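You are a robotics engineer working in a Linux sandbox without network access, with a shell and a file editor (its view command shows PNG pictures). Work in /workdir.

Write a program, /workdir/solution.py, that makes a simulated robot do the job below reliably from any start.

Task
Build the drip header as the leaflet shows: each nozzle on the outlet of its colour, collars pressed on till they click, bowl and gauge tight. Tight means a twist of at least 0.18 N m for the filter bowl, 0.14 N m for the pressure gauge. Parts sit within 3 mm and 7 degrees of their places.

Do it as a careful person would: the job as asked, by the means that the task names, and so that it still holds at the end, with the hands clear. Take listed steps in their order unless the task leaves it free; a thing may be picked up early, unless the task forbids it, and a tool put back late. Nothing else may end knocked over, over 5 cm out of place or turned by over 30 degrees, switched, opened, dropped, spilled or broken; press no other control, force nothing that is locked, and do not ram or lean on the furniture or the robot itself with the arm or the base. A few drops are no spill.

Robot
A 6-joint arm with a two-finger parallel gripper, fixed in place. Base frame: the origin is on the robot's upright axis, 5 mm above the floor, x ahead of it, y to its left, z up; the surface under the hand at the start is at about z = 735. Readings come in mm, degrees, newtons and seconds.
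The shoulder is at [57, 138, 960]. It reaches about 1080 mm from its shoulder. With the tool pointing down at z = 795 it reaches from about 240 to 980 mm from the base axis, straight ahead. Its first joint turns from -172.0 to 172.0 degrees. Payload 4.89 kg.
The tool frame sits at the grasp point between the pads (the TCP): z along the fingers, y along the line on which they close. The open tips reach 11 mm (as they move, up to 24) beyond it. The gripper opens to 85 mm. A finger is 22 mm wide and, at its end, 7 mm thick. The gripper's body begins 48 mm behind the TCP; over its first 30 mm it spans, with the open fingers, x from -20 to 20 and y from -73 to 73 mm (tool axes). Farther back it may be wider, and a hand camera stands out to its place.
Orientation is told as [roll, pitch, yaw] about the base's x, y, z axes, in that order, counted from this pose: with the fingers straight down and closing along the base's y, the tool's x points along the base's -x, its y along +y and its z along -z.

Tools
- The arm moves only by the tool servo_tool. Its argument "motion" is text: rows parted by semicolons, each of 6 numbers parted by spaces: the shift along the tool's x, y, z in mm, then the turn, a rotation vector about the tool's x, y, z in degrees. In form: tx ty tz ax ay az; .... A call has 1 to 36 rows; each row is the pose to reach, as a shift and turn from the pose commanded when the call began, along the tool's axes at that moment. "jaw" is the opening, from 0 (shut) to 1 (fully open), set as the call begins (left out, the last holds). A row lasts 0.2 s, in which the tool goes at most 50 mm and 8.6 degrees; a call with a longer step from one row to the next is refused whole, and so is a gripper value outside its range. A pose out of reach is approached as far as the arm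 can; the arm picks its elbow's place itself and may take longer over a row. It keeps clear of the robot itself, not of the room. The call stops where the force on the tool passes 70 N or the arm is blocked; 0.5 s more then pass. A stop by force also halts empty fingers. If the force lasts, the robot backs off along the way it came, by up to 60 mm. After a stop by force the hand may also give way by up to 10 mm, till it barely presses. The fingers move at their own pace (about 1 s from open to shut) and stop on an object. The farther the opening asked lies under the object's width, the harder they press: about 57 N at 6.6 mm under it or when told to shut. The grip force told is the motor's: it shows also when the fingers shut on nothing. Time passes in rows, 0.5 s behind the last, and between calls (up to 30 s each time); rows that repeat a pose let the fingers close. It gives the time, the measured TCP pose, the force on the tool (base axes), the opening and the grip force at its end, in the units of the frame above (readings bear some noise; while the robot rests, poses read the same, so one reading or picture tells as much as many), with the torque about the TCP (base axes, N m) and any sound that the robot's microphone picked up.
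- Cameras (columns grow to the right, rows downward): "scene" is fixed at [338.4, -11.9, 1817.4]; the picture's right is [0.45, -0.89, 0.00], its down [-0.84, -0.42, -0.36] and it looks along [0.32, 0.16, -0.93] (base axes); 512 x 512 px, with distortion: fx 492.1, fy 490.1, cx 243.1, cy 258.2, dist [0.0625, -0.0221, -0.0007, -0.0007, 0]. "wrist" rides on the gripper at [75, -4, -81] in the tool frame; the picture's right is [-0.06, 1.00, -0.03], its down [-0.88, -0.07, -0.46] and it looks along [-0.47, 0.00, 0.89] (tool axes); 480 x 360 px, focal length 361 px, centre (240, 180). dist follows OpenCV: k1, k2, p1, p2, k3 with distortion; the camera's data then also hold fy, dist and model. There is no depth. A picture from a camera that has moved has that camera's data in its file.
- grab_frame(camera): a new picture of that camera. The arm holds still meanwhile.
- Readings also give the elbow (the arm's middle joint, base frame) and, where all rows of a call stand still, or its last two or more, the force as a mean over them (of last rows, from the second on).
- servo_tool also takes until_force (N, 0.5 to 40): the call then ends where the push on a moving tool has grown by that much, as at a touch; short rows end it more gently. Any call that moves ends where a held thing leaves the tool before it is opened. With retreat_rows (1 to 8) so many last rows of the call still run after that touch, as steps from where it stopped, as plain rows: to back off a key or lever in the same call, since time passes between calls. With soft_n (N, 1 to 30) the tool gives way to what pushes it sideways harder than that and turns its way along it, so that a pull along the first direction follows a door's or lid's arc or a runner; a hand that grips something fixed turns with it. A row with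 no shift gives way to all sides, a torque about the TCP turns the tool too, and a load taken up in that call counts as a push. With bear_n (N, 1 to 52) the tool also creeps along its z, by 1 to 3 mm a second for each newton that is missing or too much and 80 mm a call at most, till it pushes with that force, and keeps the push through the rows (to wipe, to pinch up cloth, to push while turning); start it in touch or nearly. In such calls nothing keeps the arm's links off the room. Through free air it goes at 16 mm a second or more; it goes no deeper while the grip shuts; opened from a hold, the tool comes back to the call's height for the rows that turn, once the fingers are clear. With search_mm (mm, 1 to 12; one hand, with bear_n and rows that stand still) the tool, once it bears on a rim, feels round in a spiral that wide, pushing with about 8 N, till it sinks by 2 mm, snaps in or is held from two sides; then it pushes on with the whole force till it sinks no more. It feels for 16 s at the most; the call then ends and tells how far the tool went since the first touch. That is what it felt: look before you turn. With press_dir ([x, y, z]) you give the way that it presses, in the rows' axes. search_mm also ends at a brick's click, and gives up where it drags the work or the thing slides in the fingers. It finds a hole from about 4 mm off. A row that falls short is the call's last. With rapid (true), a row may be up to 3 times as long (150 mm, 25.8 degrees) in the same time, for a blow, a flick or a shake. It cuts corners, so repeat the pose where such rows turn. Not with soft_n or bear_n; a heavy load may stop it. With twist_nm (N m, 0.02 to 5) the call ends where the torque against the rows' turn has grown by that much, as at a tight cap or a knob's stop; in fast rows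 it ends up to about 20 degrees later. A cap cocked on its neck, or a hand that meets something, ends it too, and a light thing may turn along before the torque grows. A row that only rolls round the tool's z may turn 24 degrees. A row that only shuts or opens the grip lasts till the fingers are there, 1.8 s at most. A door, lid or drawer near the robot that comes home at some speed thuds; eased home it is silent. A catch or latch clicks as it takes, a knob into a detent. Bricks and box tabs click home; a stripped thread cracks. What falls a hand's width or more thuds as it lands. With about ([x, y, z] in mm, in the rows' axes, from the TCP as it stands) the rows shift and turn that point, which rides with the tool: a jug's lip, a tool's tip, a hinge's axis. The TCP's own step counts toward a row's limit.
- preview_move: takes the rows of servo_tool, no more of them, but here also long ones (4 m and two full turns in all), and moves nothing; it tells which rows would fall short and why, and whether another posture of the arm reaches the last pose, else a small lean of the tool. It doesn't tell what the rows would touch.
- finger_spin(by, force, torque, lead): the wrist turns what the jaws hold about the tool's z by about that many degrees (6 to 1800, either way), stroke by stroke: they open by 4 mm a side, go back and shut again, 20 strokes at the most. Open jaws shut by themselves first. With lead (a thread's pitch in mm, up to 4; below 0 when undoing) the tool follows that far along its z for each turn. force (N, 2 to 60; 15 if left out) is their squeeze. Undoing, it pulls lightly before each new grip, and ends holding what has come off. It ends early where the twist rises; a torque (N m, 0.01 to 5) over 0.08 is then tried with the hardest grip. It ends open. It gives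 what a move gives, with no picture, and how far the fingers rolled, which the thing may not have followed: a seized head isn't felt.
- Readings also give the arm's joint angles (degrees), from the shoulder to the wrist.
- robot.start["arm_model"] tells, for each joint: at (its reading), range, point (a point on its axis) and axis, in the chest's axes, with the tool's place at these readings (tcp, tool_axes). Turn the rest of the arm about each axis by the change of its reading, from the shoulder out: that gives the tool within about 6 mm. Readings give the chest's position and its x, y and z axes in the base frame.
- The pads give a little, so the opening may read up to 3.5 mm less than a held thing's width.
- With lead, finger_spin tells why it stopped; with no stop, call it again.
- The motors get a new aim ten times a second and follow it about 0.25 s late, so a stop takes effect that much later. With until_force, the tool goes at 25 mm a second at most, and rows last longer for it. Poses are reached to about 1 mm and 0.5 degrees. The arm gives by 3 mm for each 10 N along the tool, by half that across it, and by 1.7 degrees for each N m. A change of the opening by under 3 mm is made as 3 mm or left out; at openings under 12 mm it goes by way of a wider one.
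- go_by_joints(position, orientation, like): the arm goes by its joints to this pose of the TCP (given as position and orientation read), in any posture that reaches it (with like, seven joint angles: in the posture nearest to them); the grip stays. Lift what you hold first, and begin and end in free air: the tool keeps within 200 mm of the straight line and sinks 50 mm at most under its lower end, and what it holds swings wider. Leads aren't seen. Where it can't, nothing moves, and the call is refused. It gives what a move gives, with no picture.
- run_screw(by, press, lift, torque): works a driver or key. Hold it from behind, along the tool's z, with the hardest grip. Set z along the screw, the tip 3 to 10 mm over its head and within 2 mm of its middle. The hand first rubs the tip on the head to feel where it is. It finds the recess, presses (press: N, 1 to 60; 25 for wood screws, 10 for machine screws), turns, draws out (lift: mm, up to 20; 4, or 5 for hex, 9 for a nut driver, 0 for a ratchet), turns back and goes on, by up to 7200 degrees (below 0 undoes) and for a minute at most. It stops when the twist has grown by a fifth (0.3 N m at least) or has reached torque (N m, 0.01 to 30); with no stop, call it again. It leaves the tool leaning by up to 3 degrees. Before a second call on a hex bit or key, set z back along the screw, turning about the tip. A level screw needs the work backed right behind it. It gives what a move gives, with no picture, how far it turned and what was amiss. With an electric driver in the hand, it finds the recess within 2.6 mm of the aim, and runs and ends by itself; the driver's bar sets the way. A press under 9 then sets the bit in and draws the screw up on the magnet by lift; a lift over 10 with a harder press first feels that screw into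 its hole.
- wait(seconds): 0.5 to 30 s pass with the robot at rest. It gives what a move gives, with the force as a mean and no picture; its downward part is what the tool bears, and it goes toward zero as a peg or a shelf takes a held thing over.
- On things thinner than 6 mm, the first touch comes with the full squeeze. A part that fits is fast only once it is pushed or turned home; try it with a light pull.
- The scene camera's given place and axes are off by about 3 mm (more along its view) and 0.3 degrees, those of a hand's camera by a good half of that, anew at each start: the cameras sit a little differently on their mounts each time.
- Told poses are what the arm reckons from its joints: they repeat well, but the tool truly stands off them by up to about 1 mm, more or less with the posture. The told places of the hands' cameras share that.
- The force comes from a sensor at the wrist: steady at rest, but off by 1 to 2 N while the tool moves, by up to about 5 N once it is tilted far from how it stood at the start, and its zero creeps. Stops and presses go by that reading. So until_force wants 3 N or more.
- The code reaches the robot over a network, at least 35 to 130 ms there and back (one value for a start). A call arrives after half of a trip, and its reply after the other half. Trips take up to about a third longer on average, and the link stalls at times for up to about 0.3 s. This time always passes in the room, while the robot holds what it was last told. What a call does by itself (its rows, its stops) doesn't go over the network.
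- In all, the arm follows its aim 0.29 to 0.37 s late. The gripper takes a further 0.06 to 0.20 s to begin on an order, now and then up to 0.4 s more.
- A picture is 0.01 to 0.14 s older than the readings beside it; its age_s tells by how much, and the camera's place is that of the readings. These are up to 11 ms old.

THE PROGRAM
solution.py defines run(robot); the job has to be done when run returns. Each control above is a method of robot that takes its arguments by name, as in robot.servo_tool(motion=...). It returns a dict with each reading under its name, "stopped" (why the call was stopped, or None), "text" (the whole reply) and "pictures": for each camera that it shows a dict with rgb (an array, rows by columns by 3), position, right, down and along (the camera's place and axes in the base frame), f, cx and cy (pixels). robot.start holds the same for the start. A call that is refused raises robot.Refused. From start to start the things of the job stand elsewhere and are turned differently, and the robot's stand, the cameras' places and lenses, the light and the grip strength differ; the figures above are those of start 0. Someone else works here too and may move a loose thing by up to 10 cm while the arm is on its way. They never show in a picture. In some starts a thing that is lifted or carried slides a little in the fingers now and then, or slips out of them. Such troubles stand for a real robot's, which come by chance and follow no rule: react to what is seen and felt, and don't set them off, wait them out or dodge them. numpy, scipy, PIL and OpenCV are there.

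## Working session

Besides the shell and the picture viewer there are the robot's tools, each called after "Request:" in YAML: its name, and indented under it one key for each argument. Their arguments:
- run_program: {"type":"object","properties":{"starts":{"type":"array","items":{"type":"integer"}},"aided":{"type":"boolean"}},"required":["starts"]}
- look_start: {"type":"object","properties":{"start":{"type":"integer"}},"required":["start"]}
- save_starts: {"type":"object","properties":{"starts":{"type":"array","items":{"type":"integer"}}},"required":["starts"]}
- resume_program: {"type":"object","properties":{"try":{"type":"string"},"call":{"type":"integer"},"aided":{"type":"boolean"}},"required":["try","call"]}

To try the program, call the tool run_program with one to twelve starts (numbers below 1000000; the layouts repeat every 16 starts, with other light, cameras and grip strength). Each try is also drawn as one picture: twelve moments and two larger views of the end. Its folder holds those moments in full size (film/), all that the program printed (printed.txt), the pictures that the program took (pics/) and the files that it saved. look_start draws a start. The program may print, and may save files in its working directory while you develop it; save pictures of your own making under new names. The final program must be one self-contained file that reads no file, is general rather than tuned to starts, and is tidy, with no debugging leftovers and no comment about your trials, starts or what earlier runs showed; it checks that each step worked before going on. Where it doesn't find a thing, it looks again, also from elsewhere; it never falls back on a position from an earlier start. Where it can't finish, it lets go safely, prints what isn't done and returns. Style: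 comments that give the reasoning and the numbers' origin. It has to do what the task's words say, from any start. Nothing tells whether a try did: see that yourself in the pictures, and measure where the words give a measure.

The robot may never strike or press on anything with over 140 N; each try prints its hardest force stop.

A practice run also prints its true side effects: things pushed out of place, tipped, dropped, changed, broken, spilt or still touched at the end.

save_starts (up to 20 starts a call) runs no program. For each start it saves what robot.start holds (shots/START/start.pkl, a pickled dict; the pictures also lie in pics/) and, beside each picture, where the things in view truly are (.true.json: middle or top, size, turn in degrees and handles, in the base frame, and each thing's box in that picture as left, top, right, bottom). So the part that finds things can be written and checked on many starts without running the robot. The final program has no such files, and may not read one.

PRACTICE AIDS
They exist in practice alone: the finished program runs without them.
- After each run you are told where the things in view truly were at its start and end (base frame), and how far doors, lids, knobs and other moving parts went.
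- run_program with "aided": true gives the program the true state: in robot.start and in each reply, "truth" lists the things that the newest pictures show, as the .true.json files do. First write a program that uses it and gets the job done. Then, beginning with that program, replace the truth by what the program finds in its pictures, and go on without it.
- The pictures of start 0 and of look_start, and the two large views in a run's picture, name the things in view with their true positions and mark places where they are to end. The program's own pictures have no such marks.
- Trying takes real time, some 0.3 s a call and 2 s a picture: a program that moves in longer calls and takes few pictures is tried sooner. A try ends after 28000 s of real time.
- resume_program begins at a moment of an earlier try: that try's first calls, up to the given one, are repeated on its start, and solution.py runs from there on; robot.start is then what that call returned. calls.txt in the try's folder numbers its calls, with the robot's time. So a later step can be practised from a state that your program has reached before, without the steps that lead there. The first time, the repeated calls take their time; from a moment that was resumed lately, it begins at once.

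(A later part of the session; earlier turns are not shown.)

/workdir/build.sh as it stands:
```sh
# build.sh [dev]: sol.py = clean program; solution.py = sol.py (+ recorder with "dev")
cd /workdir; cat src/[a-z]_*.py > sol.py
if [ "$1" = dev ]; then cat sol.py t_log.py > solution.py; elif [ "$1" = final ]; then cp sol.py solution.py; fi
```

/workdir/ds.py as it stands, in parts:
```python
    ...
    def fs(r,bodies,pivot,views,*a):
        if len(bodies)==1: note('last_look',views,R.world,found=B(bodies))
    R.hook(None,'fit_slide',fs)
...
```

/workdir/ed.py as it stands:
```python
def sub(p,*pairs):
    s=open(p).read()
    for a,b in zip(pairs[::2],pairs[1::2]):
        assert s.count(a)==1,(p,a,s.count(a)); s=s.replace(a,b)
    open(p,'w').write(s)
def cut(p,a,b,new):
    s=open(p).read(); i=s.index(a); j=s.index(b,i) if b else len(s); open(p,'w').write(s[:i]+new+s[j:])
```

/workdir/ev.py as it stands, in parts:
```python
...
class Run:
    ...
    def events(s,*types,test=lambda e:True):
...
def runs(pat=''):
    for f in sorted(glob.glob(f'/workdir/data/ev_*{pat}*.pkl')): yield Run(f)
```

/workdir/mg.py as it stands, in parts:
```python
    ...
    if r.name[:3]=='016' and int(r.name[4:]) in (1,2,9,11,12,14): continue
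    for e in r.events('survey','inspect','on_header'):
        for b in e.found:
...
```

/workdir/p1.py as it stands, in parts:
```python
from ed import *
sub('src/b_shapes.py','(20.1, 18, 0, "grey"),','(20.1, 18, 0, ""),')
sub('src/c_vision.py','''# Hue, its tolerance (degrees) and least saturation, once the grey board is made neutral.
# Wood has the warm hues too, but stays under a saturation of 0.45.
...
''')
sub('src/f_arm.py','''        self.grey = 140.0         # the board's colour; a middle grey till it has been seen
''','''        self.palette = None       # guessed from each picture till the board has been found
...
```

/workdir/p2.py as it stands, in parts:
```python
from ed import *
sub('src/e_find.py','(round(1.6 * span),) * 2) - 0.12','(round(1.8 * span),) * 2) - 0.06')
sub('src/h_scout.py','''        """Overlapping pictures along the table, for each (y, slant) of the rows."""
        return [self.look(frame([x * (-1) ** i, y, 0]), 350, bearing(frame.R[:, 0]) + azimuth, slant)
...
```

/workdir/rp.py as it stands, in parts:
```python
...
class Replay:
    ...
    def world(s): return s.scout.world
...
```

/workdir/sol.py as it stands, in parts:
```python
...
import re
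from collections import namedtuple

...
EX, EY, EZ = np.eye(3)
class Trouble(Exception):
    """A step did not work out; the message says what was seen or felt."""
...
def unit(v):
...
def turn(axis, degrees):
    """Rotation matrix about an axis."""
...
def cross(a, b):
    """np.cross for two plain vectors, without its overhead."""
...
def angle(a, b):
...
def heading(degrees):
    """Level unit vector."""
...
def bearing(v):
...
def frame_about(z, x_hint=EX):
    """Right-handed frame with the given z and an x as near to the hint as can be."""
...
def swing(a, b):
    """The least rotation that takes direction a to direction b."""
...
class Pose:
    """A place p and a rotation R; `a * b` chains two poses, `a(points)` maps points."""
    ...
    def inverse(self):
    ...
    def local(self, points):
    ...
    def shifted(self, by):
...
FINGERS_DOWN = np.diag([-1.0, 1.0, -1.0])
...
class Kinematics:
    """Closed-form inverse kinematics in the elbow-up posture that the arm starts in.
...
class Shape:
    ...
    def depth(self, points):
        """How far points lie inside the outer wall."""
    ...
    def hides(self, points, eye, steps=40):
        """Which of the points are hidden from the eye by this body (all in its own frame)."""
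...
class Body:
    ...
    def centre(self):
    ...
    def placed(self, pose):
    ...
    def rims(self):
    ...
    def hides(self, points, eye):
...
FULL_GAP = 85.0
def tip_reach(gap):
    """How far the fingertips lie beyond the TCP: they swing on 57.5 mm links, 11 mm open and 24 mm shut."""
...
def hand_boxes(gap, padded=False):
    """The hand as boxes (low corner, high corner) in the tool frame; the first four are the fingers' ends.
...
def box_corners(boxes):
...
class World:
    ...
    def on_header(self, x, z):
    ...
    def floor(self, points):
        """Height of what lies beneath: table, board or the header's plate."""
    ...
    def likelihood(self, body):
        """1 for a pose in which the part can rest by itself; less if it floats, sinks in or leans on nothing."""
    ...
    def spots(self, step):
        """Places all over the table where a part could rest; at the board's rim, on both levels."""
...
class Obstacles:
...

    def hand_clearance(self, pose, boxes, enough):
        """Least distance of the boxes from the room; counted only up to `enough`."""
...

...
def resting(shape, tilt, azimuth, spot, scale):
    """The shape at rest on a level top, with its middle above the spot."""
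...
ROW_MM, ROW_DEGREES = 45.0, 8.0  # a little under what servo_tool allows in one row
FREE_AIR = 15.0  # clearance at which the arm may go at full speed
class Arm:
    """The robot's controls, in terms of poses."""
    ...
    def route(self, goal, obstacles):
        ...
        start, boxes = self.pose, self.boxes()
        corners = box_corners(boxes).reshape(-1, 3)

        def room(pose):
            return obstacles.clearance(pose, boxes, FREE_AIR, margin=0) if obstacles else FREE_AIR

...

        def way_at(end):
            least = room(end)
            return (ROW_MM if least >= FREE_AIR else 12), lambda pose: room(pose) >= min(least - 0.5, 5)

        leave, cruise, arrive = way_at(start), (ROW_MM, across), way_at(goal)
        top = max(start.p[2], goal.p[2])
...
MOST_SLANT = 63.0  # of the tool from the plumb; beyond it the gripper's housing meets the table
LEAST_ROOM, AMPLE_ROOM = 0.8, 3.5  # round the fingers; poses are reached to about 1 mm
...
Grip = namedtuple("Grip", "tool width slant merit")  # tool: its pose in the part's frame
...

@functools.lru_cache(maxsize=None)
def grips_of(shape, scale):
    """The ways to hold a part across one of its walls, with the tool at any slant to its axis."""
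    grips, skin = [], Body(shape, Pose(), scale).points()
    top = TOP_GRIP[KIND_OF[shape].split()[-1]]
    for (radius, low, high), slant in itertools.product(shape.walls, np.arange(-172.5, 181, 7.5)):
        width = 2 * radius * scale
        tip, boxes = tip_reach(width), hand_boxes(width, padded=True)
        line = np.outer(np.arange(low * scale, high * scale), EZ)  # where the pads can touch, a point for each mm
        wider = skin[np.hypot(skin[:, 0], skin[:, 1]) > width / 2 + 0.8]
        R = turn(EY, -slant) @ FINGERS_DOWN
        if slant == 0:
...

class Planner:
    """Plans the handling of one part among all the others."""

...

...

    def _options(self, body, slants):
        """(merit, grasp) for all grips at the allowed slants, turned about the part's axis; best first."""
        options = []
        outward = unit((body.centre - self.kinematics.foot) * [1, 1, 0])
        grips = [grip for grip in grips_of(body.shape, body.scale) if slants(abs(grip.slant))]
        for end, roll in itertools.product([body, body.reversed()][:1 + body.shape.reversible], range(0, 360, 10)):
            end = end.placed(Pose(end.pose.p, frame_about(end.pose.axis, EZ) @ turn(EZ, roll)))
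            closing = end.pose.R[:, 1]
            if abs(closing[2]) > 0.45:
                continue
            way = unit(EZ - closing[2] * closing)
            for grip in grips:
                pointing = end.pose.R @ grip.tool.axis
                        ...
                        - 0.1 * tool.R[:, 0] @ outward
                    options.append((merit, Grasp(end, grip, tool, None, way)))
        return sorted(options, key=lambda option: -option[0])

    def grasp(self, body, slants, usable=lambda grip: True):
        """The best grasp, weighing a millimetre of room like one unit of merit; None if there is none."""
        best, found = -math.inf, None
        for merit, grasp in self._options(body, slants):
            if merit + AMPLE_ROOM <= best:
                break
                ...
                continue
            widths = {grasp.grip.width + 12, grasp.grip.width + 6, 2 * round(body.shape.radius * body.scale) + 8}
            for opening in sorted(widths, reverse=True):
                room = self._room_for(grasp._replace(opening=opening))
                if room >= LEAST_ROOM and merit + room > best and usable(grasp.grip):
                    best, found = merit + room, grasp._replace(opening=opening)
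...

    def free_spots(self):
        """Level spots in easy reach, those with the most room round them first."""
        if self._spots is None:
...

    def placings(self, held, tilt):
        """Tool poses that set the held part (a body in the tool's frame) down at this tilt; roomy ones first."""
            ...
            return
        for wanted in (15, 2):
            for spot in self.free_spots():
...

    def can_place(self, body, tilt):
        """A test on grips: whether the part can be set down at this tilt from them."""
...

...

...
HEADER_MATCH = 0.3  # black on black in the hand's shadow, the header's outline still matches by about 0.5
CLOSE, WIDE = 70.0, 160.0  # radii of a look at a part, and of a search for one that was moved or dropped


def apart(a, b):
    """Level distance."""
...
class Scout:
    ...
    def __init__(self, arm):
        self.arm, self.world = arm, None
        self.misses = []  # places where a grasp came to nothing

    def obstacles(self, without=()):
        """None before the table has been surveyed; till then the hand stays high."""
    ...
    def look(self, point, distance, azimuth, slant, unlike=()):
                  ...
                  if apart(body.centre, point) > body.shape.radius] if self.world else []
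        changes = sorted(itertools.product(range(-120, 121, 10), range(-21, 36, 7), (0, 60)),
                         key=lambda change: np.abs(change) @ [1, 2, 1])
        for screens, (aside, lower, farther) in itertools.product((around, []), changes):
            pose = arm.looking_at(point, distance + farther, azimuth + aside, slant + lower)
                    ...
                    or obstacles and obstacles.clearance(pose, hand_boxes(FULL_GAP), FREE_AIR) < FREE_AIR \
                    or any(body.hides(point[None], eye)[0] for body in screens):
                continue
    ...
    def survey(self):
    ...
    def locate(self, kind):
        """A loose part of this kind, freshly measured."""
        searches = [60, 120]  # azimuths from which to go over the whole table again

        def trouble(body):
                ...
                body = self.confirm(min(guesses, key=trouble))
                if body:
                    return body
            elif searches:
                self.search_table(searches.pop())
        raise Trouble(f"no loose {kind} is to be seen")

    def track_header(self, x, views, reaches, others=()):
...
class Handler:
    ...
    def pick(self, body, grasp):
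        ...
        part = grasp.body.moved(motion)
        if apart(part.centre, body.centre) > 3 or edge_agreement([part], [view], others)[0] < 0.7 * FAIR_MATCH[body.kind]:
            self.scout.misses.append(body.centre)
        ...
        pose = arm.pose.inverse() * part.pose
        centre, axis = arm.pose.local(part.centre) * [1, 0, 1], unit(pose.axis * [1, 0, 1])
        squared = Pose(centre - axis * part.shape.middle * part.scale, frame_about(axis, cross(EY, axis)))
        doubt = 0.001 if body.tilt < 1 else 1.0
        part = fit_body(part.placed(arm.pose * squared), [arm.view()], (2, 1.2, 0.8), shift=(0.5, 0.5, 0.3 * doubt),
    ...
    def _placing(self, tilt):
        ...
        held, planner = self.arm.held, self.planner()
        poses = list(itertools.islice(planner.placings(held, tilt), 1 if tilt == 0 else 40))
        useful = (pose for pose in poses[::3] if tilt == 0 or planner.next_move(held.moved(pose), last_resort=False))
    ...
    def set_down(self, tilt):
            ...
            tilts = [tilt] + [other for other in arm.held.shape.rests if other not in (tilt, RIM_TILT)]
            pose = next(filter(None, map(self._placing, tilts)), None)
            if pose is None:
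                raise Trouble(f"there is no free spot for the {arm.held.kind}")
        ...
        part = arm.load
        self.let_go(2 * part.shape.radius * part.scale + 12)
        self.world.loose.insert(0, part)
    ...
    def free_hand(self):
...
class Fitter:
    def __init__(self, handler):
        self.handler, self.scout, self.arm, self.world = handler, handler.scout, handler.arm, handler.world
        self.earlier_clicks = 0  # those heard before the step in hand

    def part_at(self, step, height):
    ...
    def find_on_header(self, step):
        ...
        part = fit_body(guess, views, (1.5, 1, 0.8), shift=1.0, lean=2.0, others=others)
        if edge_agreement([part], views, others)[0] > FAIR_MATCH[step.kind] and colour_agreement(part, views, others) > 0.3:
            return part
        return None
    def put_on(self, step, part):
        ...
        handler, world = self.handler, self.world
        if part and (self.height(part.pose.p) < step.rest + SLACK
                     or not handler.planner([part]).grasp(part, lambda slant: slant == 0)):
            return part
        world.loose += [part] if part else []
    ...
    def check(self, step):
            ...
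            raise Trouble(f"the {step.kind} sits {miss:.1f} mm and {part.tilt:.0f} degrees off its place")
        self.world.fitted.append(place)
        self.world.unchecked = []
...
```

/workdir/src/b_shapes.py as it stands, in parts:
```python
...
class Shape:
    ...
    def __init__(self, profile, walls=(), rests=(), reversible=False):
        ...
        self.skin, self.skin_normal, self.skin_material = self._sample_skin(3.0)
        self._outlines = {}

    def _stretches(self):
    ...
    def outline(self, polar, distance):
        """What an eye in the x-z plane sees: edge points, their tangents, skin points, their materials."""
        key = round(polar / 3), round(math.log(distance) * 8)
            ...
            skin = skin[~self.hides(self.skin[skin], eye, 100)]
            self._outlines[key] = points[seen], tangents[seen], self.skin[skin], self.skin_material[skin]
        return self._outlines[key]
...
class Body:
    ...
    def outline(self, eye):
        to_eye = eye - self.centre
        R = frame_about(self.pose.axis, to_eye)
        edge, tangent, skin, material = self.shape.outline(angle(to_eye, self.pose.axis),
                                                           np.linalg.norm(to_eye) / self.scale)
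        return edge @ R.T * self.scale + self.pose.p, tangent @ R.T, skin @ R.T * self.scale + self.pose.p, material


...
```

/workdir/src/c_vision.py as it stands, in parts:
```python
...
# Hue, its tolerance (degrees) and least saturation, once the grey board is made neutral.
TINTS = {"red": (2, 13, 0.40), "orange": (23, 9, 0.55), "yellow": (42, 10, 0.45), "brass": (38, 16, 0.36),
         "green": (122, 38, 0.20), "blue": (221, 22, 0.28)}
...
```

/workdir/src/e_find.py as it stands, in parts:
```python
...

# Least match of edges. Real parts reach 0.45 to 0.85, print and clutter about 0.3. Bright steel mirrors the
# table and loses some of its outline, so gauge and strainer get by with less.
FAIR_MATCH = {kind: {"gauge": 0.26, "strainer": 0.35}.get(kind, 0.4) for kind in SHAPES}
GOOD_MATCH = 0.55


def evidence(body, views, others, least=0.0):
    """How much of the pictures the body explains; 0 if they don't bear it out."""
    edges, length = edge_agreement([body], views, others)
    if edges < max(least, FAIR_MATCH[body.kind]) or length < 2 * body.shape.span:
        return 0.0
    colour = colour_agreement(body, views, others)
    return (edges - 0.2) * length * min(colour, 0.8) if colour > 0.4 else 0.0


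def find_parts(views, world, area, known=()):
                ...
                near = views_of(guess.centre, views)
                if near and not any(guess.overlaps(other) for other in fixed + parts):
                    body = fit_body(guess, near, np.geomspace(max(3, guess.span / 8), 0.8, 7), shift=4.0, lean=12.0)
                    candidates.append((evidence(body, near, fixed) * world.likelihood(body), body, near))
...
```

View /workdir/v/c8.png

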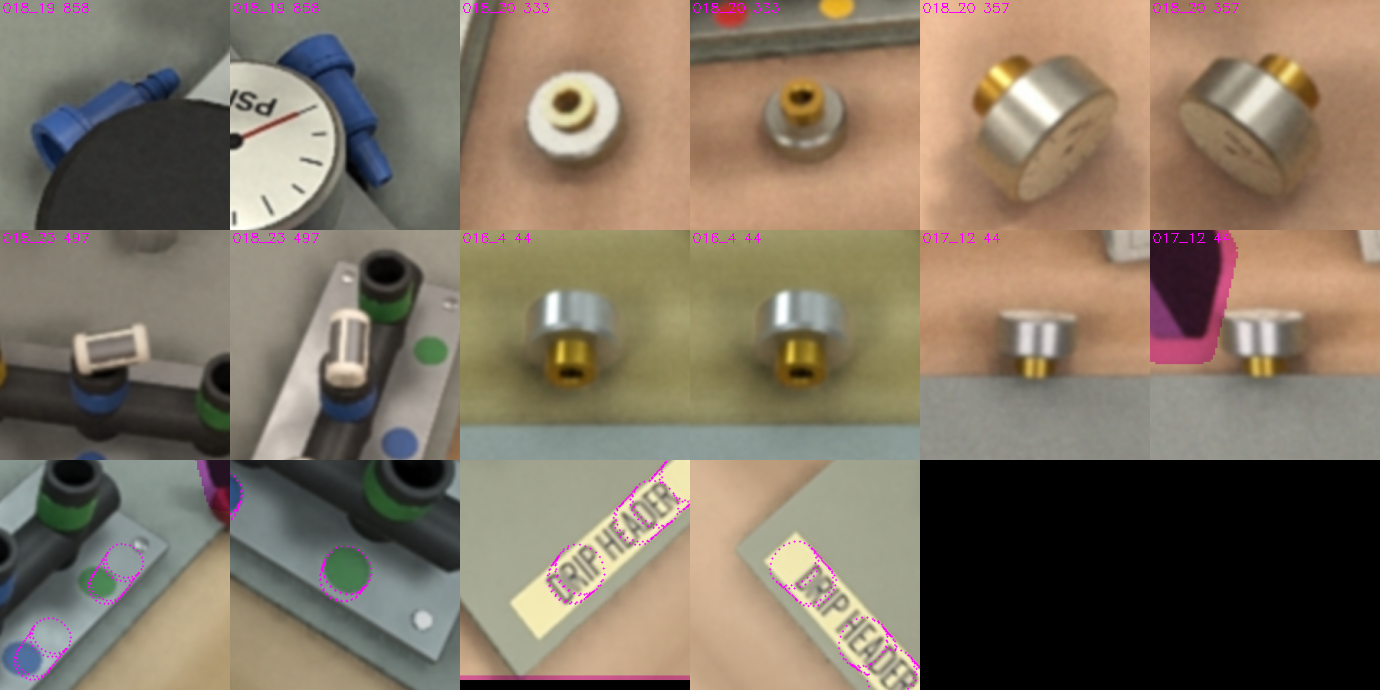

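```bash
cd /workdir && cat > p3.py <<'E'
from ed import *
sub('src/b_shapes.py','edge points, their tangents, skin points, their materials."""','edge points, their tangents, and the indices of skin points."""',
'self._outlines[key] = points[seen], tangents[seen], self.skin[skin], self.skin_material[skin]','self._outlines[key] = points[seen], tangents[seen], skin',
'''        to_eye = eye - self.centre
        R = frame_about(self.pose.axis, to_eye)
        edge, tangent, skin, material = self.shape.outline(angle(to_eye, self.pose.axis),
                                                           np.linalg.norm(to_eye) / self.scale)
        return edge @ R.T * self.scale + self.pose.p, tangent @ R.T, skin @ R.T * self.scale + self.pose.p, material
''','''        """Edge points, their tangents, skin points that show their own colour, and their materials."""
        shape, to_eye = self.shape, eye - self.centre
        facing = Pose(self.pose.p, frame_about(self.pose.axis, to_eye))
        edge, tangent, skin = shape.outline(angle(to_eye, self.pose.axis), np.linalg.norm(to_eye) / self.scale)
        # Pale surfaces take on the colour of the table unless they face upward.
        skin = skin[~shape.skin_pale[skin] | (shape.skin_normal[skin] @ facing.R[2] > 0.3)]
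        return facing(edge * self.scale), tangent @ facing.R.T, facing(shape.skin[skin] * self.scale), shape.skin_material[skin]
''','''        self._outlines = {}
''','''        self.skin_pale = np.isin(self.skin_material, ("white", "grey"))
        self._outlines = {}
''')
sub('src/c_vision.py','"brass": (38, 16, 0.36)','"brass": (38, 16, 0.45)')
sub('src/e_find.py','''# Least match of edges. Real parts reach 0.45 to 0.85, print and clutter about 0.3. Bright steel mirrors the
# table and loses some of its outline, so gauge and strainer get by with less.
FAIR_MATCH = {kind: {"gauge": 0.26, "strainer": 0.35}.get(kind, 0.4) for kind in SHAPES}
GOOD_MATCH = 0.55


def evidence(body, views, others, least=0.0):
    """How much of the pictures the body explains; 0 if they don't bear it out."""
    edges, length = edge_agreement([body], views, others)
    if edges < max(least, FAIR_MATCH[body.kind]) or length < 2 * body.shape.span:
        return 0.0
    colour = colour_agreement(body, views, others)
    return (edges - 0.2) * length * min(colour, 0.8) if colour > 0.4 else 0.0
''','''def fair_match(body):
    """The least match of edges to believe in.

    Standing parts reach 0.5 to 0.85, print and clutter 0.3 to 0.45. Lying ones reach less, the least
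    where bright steel mirrors the table or black meets black.
    """
    return 0.46 if body.tilt < 30 else {"gauge": 0.21, "bowl": 0.33, "strainer": 0.34}.get(body.kind, 0.38)


def evidence(body, views, others, least=0.0):
    """How much of the pictures the body explains; 0 if they don't bear it out."""
    edges, length = edge_agreement([body], views, others)
    if edges < max(least, fair_match(body)) or length < 2 * body.shape.span:
        return 0.0
    colour = colour_agreement(body, views, others)
    return (edges - 0.18) * length * min(colour, 0.8) if colour > 0.35 else 0.0
''','''0.8, 7), shift=4.0, lean=12.0)''','''0.8, 7), 4.0, 12.0, world.assembly)''',
'''            if worth and not any(body.overlaps(other) for other in fixed + parts) \\
                    and evidence(body, near, fixed + parts, GOOD_MATCH * upright):
''','''            least = 0.55 / world.likelihood(body) if upright else 0  # doubtful ones wait for their lying rivals
            if worth and not any(map(body.overlaps, fixed + parts)) and evidence(body, near, fixed + parts, least):
''','not any(guess.overlaps(other) for other in fixed + parts)','not any(map(guess.overlaps, fixed + parts))')
E
python p3.py && sh build.sh dev && cat > ng.py <<'E'
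"""on-header positives/negatives, last-look and header-track margins"""
from ev import *
import collections
np.set_printoptions(precision=2,suppress=True,linewidth=190)
A=collections.defaultdict(list); ST={s.name:s for s in m.STEPS}
def probe(step,e,others):
    w=e.world; views=e.views
    g=max((m.Body(m.SHAPES[step.kind],m.Pose(w.on_header(step.x,h)),w.scale) for h in np.arange(step.seat,step.mouth+1,1.0)),key=lambda p:m.edge_agreement([p],views,others)[0]*m.colour_agreement(p,views,others))
    p=m.fit_body(g,views,(1.5,1,.8),shift=1.,lean=2.,others=others); return m.edge_agreement([p],views,others)[0],m.colour_agreement(p,views,others)
for r in runs():
    if r.name[:3]=='016' and int(r.name[4:]) in (1,2,9,11,12,14): continue
    for e in r.events('on_header'):
        if not e.found: continue
        s=ST[e.step]; i=m.STEPS.index(s); A['pos',s.kind.split()[-1]].append(probe(s,e,e.world.assembly))
        for t in m.STEPS[i+1:]:
            if t is m.STEPS[i+1] and abs(t.x-s.x)<80 or t.x==s.x and m.STEPS.index(t)==i+4: A['neg',t.kind.split()[-1]].append(probe(t,e,e.world.assembly+e.found))
    for e in r.events('last_look'):
        b=e.found[0]; oth=[o for o in e.world.loose+e.world.assembly if np.linalg.norm(o.centre-b.centre)>1]
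        mo=m.fit_slide([b],b.centre,e.views,(2.5,1.5,.8),oth); p=b.moved(mo); true=any(k==b.kind and np.linalg.norm(c-b.centre)<4 for k,c,t in e.truth)
        A['last'+('pos' if true else 'neg'),b.kind.split()[-1]+(' up' if b.tilt<30 else ' lie') if true else ''].append((m.edge_agreement([p],e.views,oth)[0],m.apart(p.centre,b.centre)))
for k in sorted(A):
    a=np.array(A[k]); q=[0,5,50,95,100]; print(f'{str(k):32s}{len(a):4d} edge',np.percentile(a[:,0],q),'col/shift',np.percentile(a[:,1],q))
E
(python ng.py > v/ng.txt 2>&1 &) ; python mg.py | grep -v "'up', True\|'hdr'"; sleep 200; cat v/ng.txt
```

```text
('blue', 'lie', True)           20 edge [0.42 0.51 0.68] ('018_19', 838) col [0.9  0.91 0.97] ('016_13', 44)
('bowl', 'lie', True)           49 edge [0.41 0.46 0.58] ('018_19', 140) col [0.73 0.82 0.99] ('015_5', 91)
('cartridge', 'lie', True)      12 edge [0.55 0.58 0.66] ('018_19', 82) col [1. 1. 1.] ('018_20', 44)
('collar', 'lie', True)          3 edge [0.61 0.61 0.63] ('016_13', 701) col [0.94 0.95 1.  ] ('016_13', 683)
('gauge', 'lie', True)          11 edge [0.27 0.28 0.55] ('017_12', 44) col [0.48 0.54 0.77] ('018_20', 333)
('green', 'lie', True)           6 edge [0.52 0.53 0.58] ('016_3', 60) col [0.96 0.96 1.  ] ('018_20', 763)
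('red', 'lie', True)             7 edge [0.54 0.54 0.57] ('015_0', 428) col [0.97 0.97 0.99] ('015_0', 424)
('strainer', 'lie', True)       50 edge [0.36 0.4  0.52] ('018_23', 751) col [0.83 0.97 1.  ] ('015_0', 44)
('yellow', 'lie', True)          2 edge [0.58 0.58 0.59] ('017_1', 494) col [1. 1. 1.] ('017_1', 44)
('blue', 'up', False)            1 edge [0.6 0.6 0.6] ('018_19', 60) col [0.92 0.92 0.92] ('018_19', 60)
('gauge', 'lie', False)          2 edge [0.23 0.31 0.38] ('015_5', 44) col [0.72 0.81 0.91] ('015_5', 44)
('strainer', 'lie', False)       4 edge [0.36 0.38 0.41] ('017_9', 362) col [0.29 0.72 0.84] ('017_11', 44)
('strainer', 'up', False)       35 edge [0.35 0.4  0.7 ] ('018_26', 448) col [0.49 0.74 1.  ] ('015_10', 284)
('lastneg', '')                    5 edge [0.   0.   0.01 0.54 0.65] col/shift [0.28 0.35 0.68 0.83 0.85]
('lastpos', 'bowl lie')           26 edge [0.38 0.44 0.55 0.65 0.7 ] col/shift [0.01 0.05 0.36 1.58 1.98]
('lastpos', 'bowl up')            25 edge [0.58 0.6  0.66 0.73 0.74] col/shift [0.08 0.11 0.25 0.58 0.68]
('lastpos', 'cartridge lie')       5 edge [0.32 0.37 0.59 0.68 0.68] col/shift [0.22 0.32 0.73 0.82 0.84]
('lastpos', 'cartridge up')       24 edge [0.73 0.77 0.82 0.86 0.86] col/shift [0.07 0.08 0.23 0.51 0.53]
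('lastpos', 'collar lie')          2 edge [0.52 0.52 0.53 0.55 0.55] col/shift [0.01 0.03 0.17 0.32 0.34]
('lastpos', 'collar up')          83 edge [0.39 0.51 0.61 0.72 0.78] col/shift [0.04 0.08 0.21 0.44 0.51]
('lastpos', 'gauge lie')           6 edge [0.46 0.49 0.65 0.72 0.72] col/shift [0.08 0.09 0.29 1.19 1.42]
('lastpos', 'gauge up')           22 edge [0.5  0.52 0.66 0.72 0.82] col/shift [0.05 0.07 0.24 0.48 0.49]
('lastpos', 'nozzle lie')         18 edge [0.54 0.55 0.64 0.73 0.75] col/shift [0.1  0.13 0.33 0.8  0.88]
('lastpos', 'nozzle up')          75 edge [0.61 0.62 0.72 0.77 0.8 ] col/shift [0.04 0.05 0.19 0.42 0.53]
('lastpos', 'strainer lie')       20 edge [0.39 0.49 0.59 0.65 0.66] col/shift [0.18 0.2  0.59 1.17 1.38]
('lastpos', 'strainer up')        92 edge [0.45 0.53 0.64 0.73 0.74] col/shift [0.04 0.11 0.27 0.52 0.63]
('neg', 'bowl')                   23 edge [0.   0.   0.03 0.07 0.08] col/shift [0.36 0.37 0.42 0.46 0.47]
('neg', 'collar')                124 edge [0.07 0.11 0.16 0.2  0.22] col/shift [0.56 0.61 0.65 0.71 0.72]
('neg', 'gauge')                  21 edge [0. 0. 0. 0. 0.] col/shift [0.24 0.27 0.37 0.46 0.47]
('neg', 'nozzle')                133 edge [0.   0.07 0.13 0.18 0.22] col/shift [0. 0. 0. 0. 0.]
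('neg', 'strainer')               83 edge [0.16 0.18 0.2  0.23 0.24] col/shift [0.17 0.23 0.51 0.72 0.82]
('pos', 'bowl')                   21 edge [0.5  0.5  0.54 0.59 0.59] col/shift [0.91 0.95 0.99 1.   1.  ]
('pos', 'cartridge')              23 edge [0.83 0.83 0.86 0.88 0.89] col/shift [0.92 0.98 1.   1.   1.  ]
('pos', 'collar')                 70 edge [0.63 0.65 0.69 0.74 0.75] col/shift [0.92 0.92 0.95 0.99 0.99]
('pos', 'gauge')                  21 edge [0.73 0.74 0.79 0.81 0.82] col/shift [0.97 0.97 0.99 1.   1.  ]
('pos', 'nozzle')                 70 edge [0.61 0.63 0.71 0.76 0.78] col/shift [0.98 0.99 1.   1.   1.  ]
('pos', 'strainer')               80 edge [0.74 0.75 0.78 0.8  0.81] col/shift [1. 1. 1. 1. 1.]
```

```bash
cd /workdir && cat ed.py && cat > p4.py <<'E'
from ed import *
# ---- planning
sub('src/g_plan.py','''class Planner:
''','''@functools.lru_cache(maxsize=None)
def end_grips_of(shape, scale):
    """The ways to hold a lying part by its two ends, for when there is no room beside it."""
    width = shape.height * scale
    return [Grip(Pose((tip_reach(width) - beyond, aside, width / 2), np.column_stack([-EY, EZ, -EX])),
                 width, 90, (beyond - abs(aside)) / 4)
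            for beyond in (2.5, 4, 6) for aside in (-7, -4, 0, 4, 7) if width < FULL_GAP - 12]


class Planner:
''','''    def _options(self, body, slants):
        """(merit, grasp) for all grips at the allowed slants, turned about the part's axis; best first."""
''','''    def _options(self, body, grips):
        """(merit, grasp) for these grips, turned about the part's axis; best first."""
''','''        grips = [grip for grip in grips_of(body.shape, body.scale) if slants(abs(grip.slant))]
''','','''            closing = end.pose.R[:, 1]
            if abs(closing[2]) > 0.45:
                continue
            way = unit(EZ - closing[2] * closing)
''','''            closing = end.pose.R @ grips[0].tool.R[:, 1]
            if abs(closing[2]) > 0.45:
                continue
            upward, by_ends = unit(EZ - closing[2] * closing), abs(closing @ body.pose.axis) > 0.5
''','Grasp(end, grip, tool, None, way)))','Grasp(end, grip, tool, None, -pointing if by_ends else upward)))',
'''    def grasp(self, body, slants, usable=lambda grip: True):
        """The best grasp, weighing a millimetre of room like one unit of merit; None if there is none."""
        best, found = -math.inf, None
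        for merit, grasp in self._options(body, slants):
''','''    def grasp(self, body, grips, usable=lambda grasp: True):
        """The best grasp, weighing a millimetre of room like one unit of merit; None if there is none."""
        best, found = -math.inf, None
        for merit, grasp in self._options(body, grips) if grips else ():
''','''            widths = {grasp.grip.width + 12, grasp.grip.width + 6, 2 * round(body.shape.radius * body.scale) + 8}
            for opening in sorted(widths, reverse=True):
''','''            width = grasp.grip.width
            for opening in sorted({width + 12, width + 6, max(width, 2 * body.shape.radius * body.scale) + 8}, reverse=True):
''','and usable(grasp.grip):','and usable(grasp):','''    def free_spots(self):
''','''    def top_grasp(self, body):
        return self.grasp(body, [grip for grip in grips_of(body.shape, body.scale) if grip.slant == 0])

    def comes_free(self, grasp):
        """Whether nothing overhangs the part on its way out."""
        body, points = grasp.body, self.obstacles.points_near(grasp.body.centre, grasp.body.span + 20)
        depths = [body.shape.depth(body.pose.local(points - back * grasp.way) / body.scale).max(initial=0)
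                  for back in (0, 4, 8, 12, 20)]
        return max(depths) < depths[0] + 0.5

    def free_spots(self):
''')
cut('src/g_plan.py','    def placings(self, held, tilt):','        for wanted in (15, 2):','''    def placings(self, held, gap, tilt, fall=0.0):
        """Tool poses that set the held part (a body in the tool's frame) down at this tilt; roomy ones first.

        Where the fingers would touch down before the part does, it may be let go up to `fall` mm high.
        """
        axis = turn(EY, tilt)[:, 2]
        level = FINGERS_DOWN if abs(held.pose.axis[1]) > 0.5 else min(
            (frame_about(axis, side * EY) @ frame_about(held.pose.axis, EY).T for side in (1, -1)),
            key=lambda R: R[2, 2])  # jaws level, fingers downward
        part = held.moved(Pose(R=level))
        tool = Pose(-np.array([*part.centre[:2], part.rims()[:, 2].min()]), level)
        boxes = hand_boxes(release_gap(held), padded=True)
        lacking = max(0, LEAST_ROOM - tool(box_corners(np.vstack([boxes, hand_boxes(gap)])))[..., 2].min())
        if angle(tool.axis, -EZ) > MOST_SLANT + 5 or lacking > fall:
            return
        tool = tool.shifted(lacking * EZ)
''')
cut('src/g_plan.py','    def can_place(self, body, tilt):',None,'''    def can_place(self, tilt):
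        """A test on grasps: whether the part can be set down at this tilt from them."""
        known = {}

        def test(grasp):
            grip = grasp.grip
            if grip not in known:
                known[grip] = any(self.placings(grasp.body.placed(grip.tool.inverse()), grip.width, tilt))
            return known[grip]

        return test

    def next_move(self, body, last_resort=True):
        """(grasp, tilt to set the part down at), with None for the tilt if it is a top grip; None if there is no way."""
        grasp, grips = self.top_grasp(body), grips_of(body.shape, body.scale)
        if grasp:
            return grasp, None
        ways = [([grip for grip in grips if 0 < abs(grip.slant) < MOST_SLANT], self.can_place(0), 0)]
        if last_resort:  # upside down, hemmed in or pointing the wrong way: lay it where it is easy to get at
            lying = float(np.median([tilt for tilt in body.shape.rests if 80 < tilt < 110]))
            ways += [([grip for grip in grips if abs(grip.slant) > 25], self.can_place(lying), lying),
                     (end_grips_of(body.shape, body.scale), self.comes_free, lying)]
        for choice, usable, tilt in ways:
            grasp = self.grasp(body, choice, usable)
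            if grasp:
                return grasp, tilt
        return None
''')
sub('src/g_plan.py','''@functools.lru_cache(maxsize=None)
def grips_of(''','''def release_gap(held):
    """An opening at which the fingers clear all of the held part."""
    return min(np.ptp(held.rims()[:, 1]) + 12, FULL_GAP)


@functools.lru_cache(maxsize=None)
def grips_of(''')
sub('src/d_world.py','''    def hand_clearance(self''','''    def points_near(self, point, radius):
        near = np.flatnonzero(np.linalg.norm(self.centres - point, axis=1) < radius + self.radii)
        return np.vstack([np.empty((0, 3))] + [self.bundles[i] for i in near])

    def hand_clearance(self''')
# ---- handling
sub('src/i_handle.py','< 0.7 * FAIR_MATCH[body.kind]:','< 0.22:',
'''        centre, axis = arm.pose.local(part.centre) * [1, 0, 1], unit(pose.axis * [1, 0, 1])
        squared = Pose(centre - axis * part.shape.middle * part.scale, frame_about(axis, cross(EY, axis)))
''','''        centre = arm.pose.local(part.centre) * [1, 0, 1]
        axis = unit(pose.axis * (EY if abs(pose.axis[1]) > 0.5 else EX + EZ))
        squared = Pose(centre - axis * part.shape.middle * part.scale, swing(pose.axis, axis) @ pose.R)
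''','planner.placings(held, tilt), 1 if','planner.placings(held, self.width, tilt, fall=4), 1 if',
'''            pose = next(filter(None, map(self._placing, tilts)), None)
''','''            as_held = angle(arm.held.pose.axis, -EZ)
            pose = next(filter(None, map(self._placing, tilts + [as_held])), None)
''','self.let_go(2 * part.shape.radius * part.scale + 12)','self.let_go(release_gap(arm.held))')
sub('src/f_arm.py','''        leave, cruise, arrive = way_at(start), (ROW_MM, across), way_at(goal)''','''        leave, cruise, arrive = way_at(start), (pace, across), way_at(goal)''',
'''            return (ROW_MM if least >= FREE_AIR else 12)''','''            return (pace if least >= FREE_AIR else 12)''',
'''        corners = box_corners(boxes).reshape(-1, 3)

        def room''','''        corners = box_corners(boxes).reshape(-1, 3)
        pace = ROW_MM / 2 if self.held else ROW_MM  # round parts are carried gently, or one that falls rolls far

        def room''')
# ---- looking
sub('src/h_scout.py','''        changes = sorted(itertools''','''        tall = [body for body in around if body.centre[2] > point[2] + 30 and apart(body.centre, point) > body.span]
        ring = point + np.array([20 * heading(degrees) for degrees in range(0, 360, 90)])
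        sights = [(body, point[None]) for body in around], [(body, ring) for body in tall]
        changes = sorted(itertools''','itertools.product((around, []), changes)','itertools.product((sights[0] + sights[1], sights[0], []), changes)',
'any(body.hides(point[None], eye)[0] for body in screens)','any(body.hides(points, eye).any() for body, points in screens)',
'''        searches = [60, 120]  # azimuths from which to go over the whole table again
''','','''                if body:
                    return body
            elif searches:
                self.search_table(searches.pop())
''','''                if body:
                    self.searches = list(SEARCH_AZIMUTHS)
                    return body
            elif self.searches:
                self.search_table(self.searches.pop(0))
''','''        self.misses = []  # places where a grasp came to nothing
''','''        self.misses = []  # places where a grasp came to nothing
        self.searches = list(SEARCH_AZIMUTHS)  # those not yet tried since a part was last found
''','''CLOSE, WIDE = 70.0, 160.0  # radii of a look at a part, and of a search for one that was moved or dropped
''','''CLOSE, WIDE = 70.0, 160.0  # radii of a look at a part, and of a search for one that was moved or dropped
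SEARCH_AZIMUTHS = (120, 60, 90, 150, 30)  # against the header, from which to go over the whole table for a lost part
''','apart(body.centre, point) > body.span]','apart(body.centre, point) > body.shape.radius + 20]')
# ---- job
sub('src/j_job.py','''        if edge_agreement([part], views, others)[0] > FAIR_MATCH[step.kind] and colour_agreement(part, views, others) > 0.3:
''','''        # A part that is there matches by 0.5 or more; what it would cover mimics it by a quarter at most.
        if edge_agreement([part], views, others)[0] > 0.36 and colour_agreement(part, views, others) > 0.4:
''','''        if part and (self.height(part.pose.p) < step.rest + SLACK
                     or not handler.planner([part]).grasp(part, lambda slant: slant == 0)):
''','''        if part and (self.height(part.pose.p) < step.rest + SLACK or not handler.planner([part]).top_grasp(part)):
''','''        self.earlier_clicks = 0  # those heard before the step in hand
''','''        self.done = []           # steps, in the order of world.fitted
        self.earlier_clicks = 0  # those heard before the step in hand

    @property
    def to_do(self):
        return [step for step in STEPS if step not in self.done]
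''')
cut('src/j_job.py','        self.world.fitted.append(place)',None,'''        self.done.append(step)
        self.world.fitted.append(place)
        self.world.unchecked = []

    def take_stock(self):
        """Checks anew the parts that nothing holds down yet, since a falling part may have knocked one off."""
        for step in {step.x: step for step in STEPS if step in self.done}.values():
            if not step.tight and step.kind != "collar":
                self.world.unchecked = [self.world.fitted.pop(self.done.index(step))]
                self.done.remove(step)
                self.check(step)

    def fit(self, step, again):
        world = self.world
        self.handler.free_hand()
        part, world.unchecked = self.find_on_header(step) if again else None, []
        if part is None:
            self.earlier_clicks = self.arm.clicks
            if again:
                self.take_stock()
        world.unchecked = [self.put_on(step, part)]
        self.fasten(step, world.unchecked[0])
        self.check(step)

    def build(self):
        attempts = Counter()
        while self.to_do:
            step = self.to_do[0]
            attempts[step] += 1
            if attempts[step] > ATTEMPTS:
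                raise Trouble(f"gave up after {ATTEMPTS} attempts")
            try:
                self.fit(step, again=attempts[step] > 1)
            except Trouble as trouble:
                print(f"{step.name}: {trouble}")


def run(robot):
    scout, to_do = Scout(Arm(robot)), STEPS
    try:
        scout.survey()
        fitter = Fitter(Handler(scout))
        try:
            fitter.build()
        finally:
            to_do = fitter.to_do
            fitter.handler.free_hand()
            scout.look(scout.world.on_header(0, 50), 420, bearing(scout.world.header.R[:, 1]), 35)
    except Trouble as trouble:
        print(f"Stopped: {trouble}")
    print("Not done: " + ", ".join(step.name for step in to_do) if to_do else "The header is built.")
''')
sub('src/a_head.py','from collections import namedtuple','from collections import Counter, namedtuple')
E
python p4.py && sh build.sh dev && python -m pyflakes sol.py; grep -n "FAIR_MATCH\|GOOD_MATCH" sol.py
```

```text
def sub(p,*pairs):
    s=open(p).read()
    for a,b in zip(pairs[::2],pairs[1::2]):
        assert s.count(a)==1,(p,a,s.count(a)); s=s.replace(a,b)
    open(p,'w').write(s)
def cut(p,a,b,new):
    s=open(p).read(); i=s.index(a); j=s.index(b,i) if b else len(s); open(p,'w').write(s[:i]+new+s[j:])
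python3.13: No module named pyflakes
```

```bash
cd /workdir && cat > pl.py <<'E'
"""feasibility of next_move for parts lying against things"""
from ev import *
import collections,time,sys
rng=np.random.default_rng(int(sys.argv[1])); A=collections.defaultdict(collections.Counter); T=[]; bad=[]
for pat in sys.argv[2:]:
    r=next(runs(pat)); kin=m.Kinematics(r.d['start']); es=[e for e in r.d['events'] if e['type']=='on_header']
    e=next(r.events('on_header',test=lambda e:e is es[min(7,len(es)-1)])); w=e.world; s=w.scale; (x0,y0),(x1,y1)=w.board
    for where in ('front rim','back rim','plate','on plate','leaflet','free'):
        for kind in ('strainer','red nozzle','collar','cartridge','gauge','bowl'):
            sh=m.SHAPES[kind]; R=sh.radius*s; tilt=[t for t in sh.rests if t>80][0 if kind!='bowl' else 1]; side=rng.choice([-1,1]); az=m.bearing(w.frame.R[:,0])+rng.choice([0,180])
            def off(h): return np.sqrt(R*R-max(R-h,0)**2)+.3
            if where=='front rim': p=w.frame([rng.uniform(x0,x1),y0-off(8.5),-8.5])
            elif where=='back rim': p=w.frame([rng.uniform(x0,x1),y1+off(8.5),-8.5])
            elif where=='plate': p=w.header([rng.uniform(-180,190)*s,41*s+off(10.2*s),0])
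            elif where=='on plate':
                if kind=='bowl': continue
                p=w.header([rng.uniform(-95,170)*s,side*(np.sqrt((R+12.8*s)**2-(17*s-R)**2)+.3),10.2*s])
            elif where=='leaflet': p=w.leaflet([rng.uniform(-200,200),-R-2,0]); az=m.bearing(w.leaflet.R[:,0])+rng.choice([0,180])
            else:
                sp=w.spots(20); p=sp[rng.integers(len(sp))]; az=rng.uniform(0,360); tilt=rng.choice([t for t in sh.rests if t>30])
            b=m.resting(sh,tilt,az,p,s)
            if any(b.overlaps(o) for o in w.loose+w.assembly) or (b.rims()[:,2]-w.floor(b.rims())).min()<-2: continue
            t=time.process_time(); P=m.Planner(w,kin,w.loose); mv=P.next_move(b); T.append(time.process_time()-t)
            res='NONE' if mv is None else 'ends' if abs(mv[0].grip.tool.R[2,1])>.5 else 'stand' if mv[1]==0 else 'lay'
            if res=='ends':
                held=mv[0].body.placed(mv[0].grip.tool.inverse())
                if not any(P.placings(held,mv[0].grip.width,90,4)): res='ends-noplace'
            A[where][res]+=1
            if res=='NONE': bad.append((where,kind,int(tilt),*w.frame.local(p)[:2].round().astype(int).tolist(),round(float(m.apart(p,kin.foot)))))
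for k in A: print(k,dict(A[k]))
print(bad,np.percentile(T,[50,90,100]))
E
(python pl.py 1 017_start1. 017_start9 016_start3 > v/pl1.txt 2>&1 &); sed -i "s/ev_\*{pat}\*.pkl/ev_*{pat}*pkl/" ev.py; python pl.py 2 017_start2 017_start14 016_start7; sleep 20; cat v/pl1.txt
```

```text
Still running in the background as job /tmp/bash_jobs.1000/239d6885e4cc (pid 11936).
```

```bash
cat /tmp/bash_jobs.1000/239d6885e4cc/stdout /tmp/bash_jobs.1000/239d6885e4cc/stderr
```

```text
front rim {'ends': 4, 'lay': 3, 'stand': 9}
back rim {'ends': 4, 'lay': 3, 'stand': 8}
plate {'ends': 3, 'lay': 4, 'stand': 11}
on plate {'ends': 11, 'NONE': 4}
leaflet {'ends': 10, 'stand': 5, 'lay': 3}
free {'lay': 8, 'stand': 6, 'ends': 1, 'NONE': 1}
[('on plate', 'red nozzle', 100, 23, -25, 575), ('on plate', 'red nozzle', 100, 176, 27, 705), ('on plate', 'strainer', 90, -73, -19, 497), ('on plate', 'red nozzle', 100, -82, -24, 490), ('free', 'red nozzle', 100, 208, 330, 923)] [ 3.05 22.38 60.43]
```

```bash
cd /workdir && cat v/pl1.txt; pkill -f pl.py
sh build.sh dev; tail -3 solution.py | cut -c1-80
```

```text
    except Exception: pr(_tb.format_exc()[-900:])
    finally:
        _pk.dump(r.rec, open('rec.pkl', 'wb')); pr('real', round(_tm.time() - t)
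```

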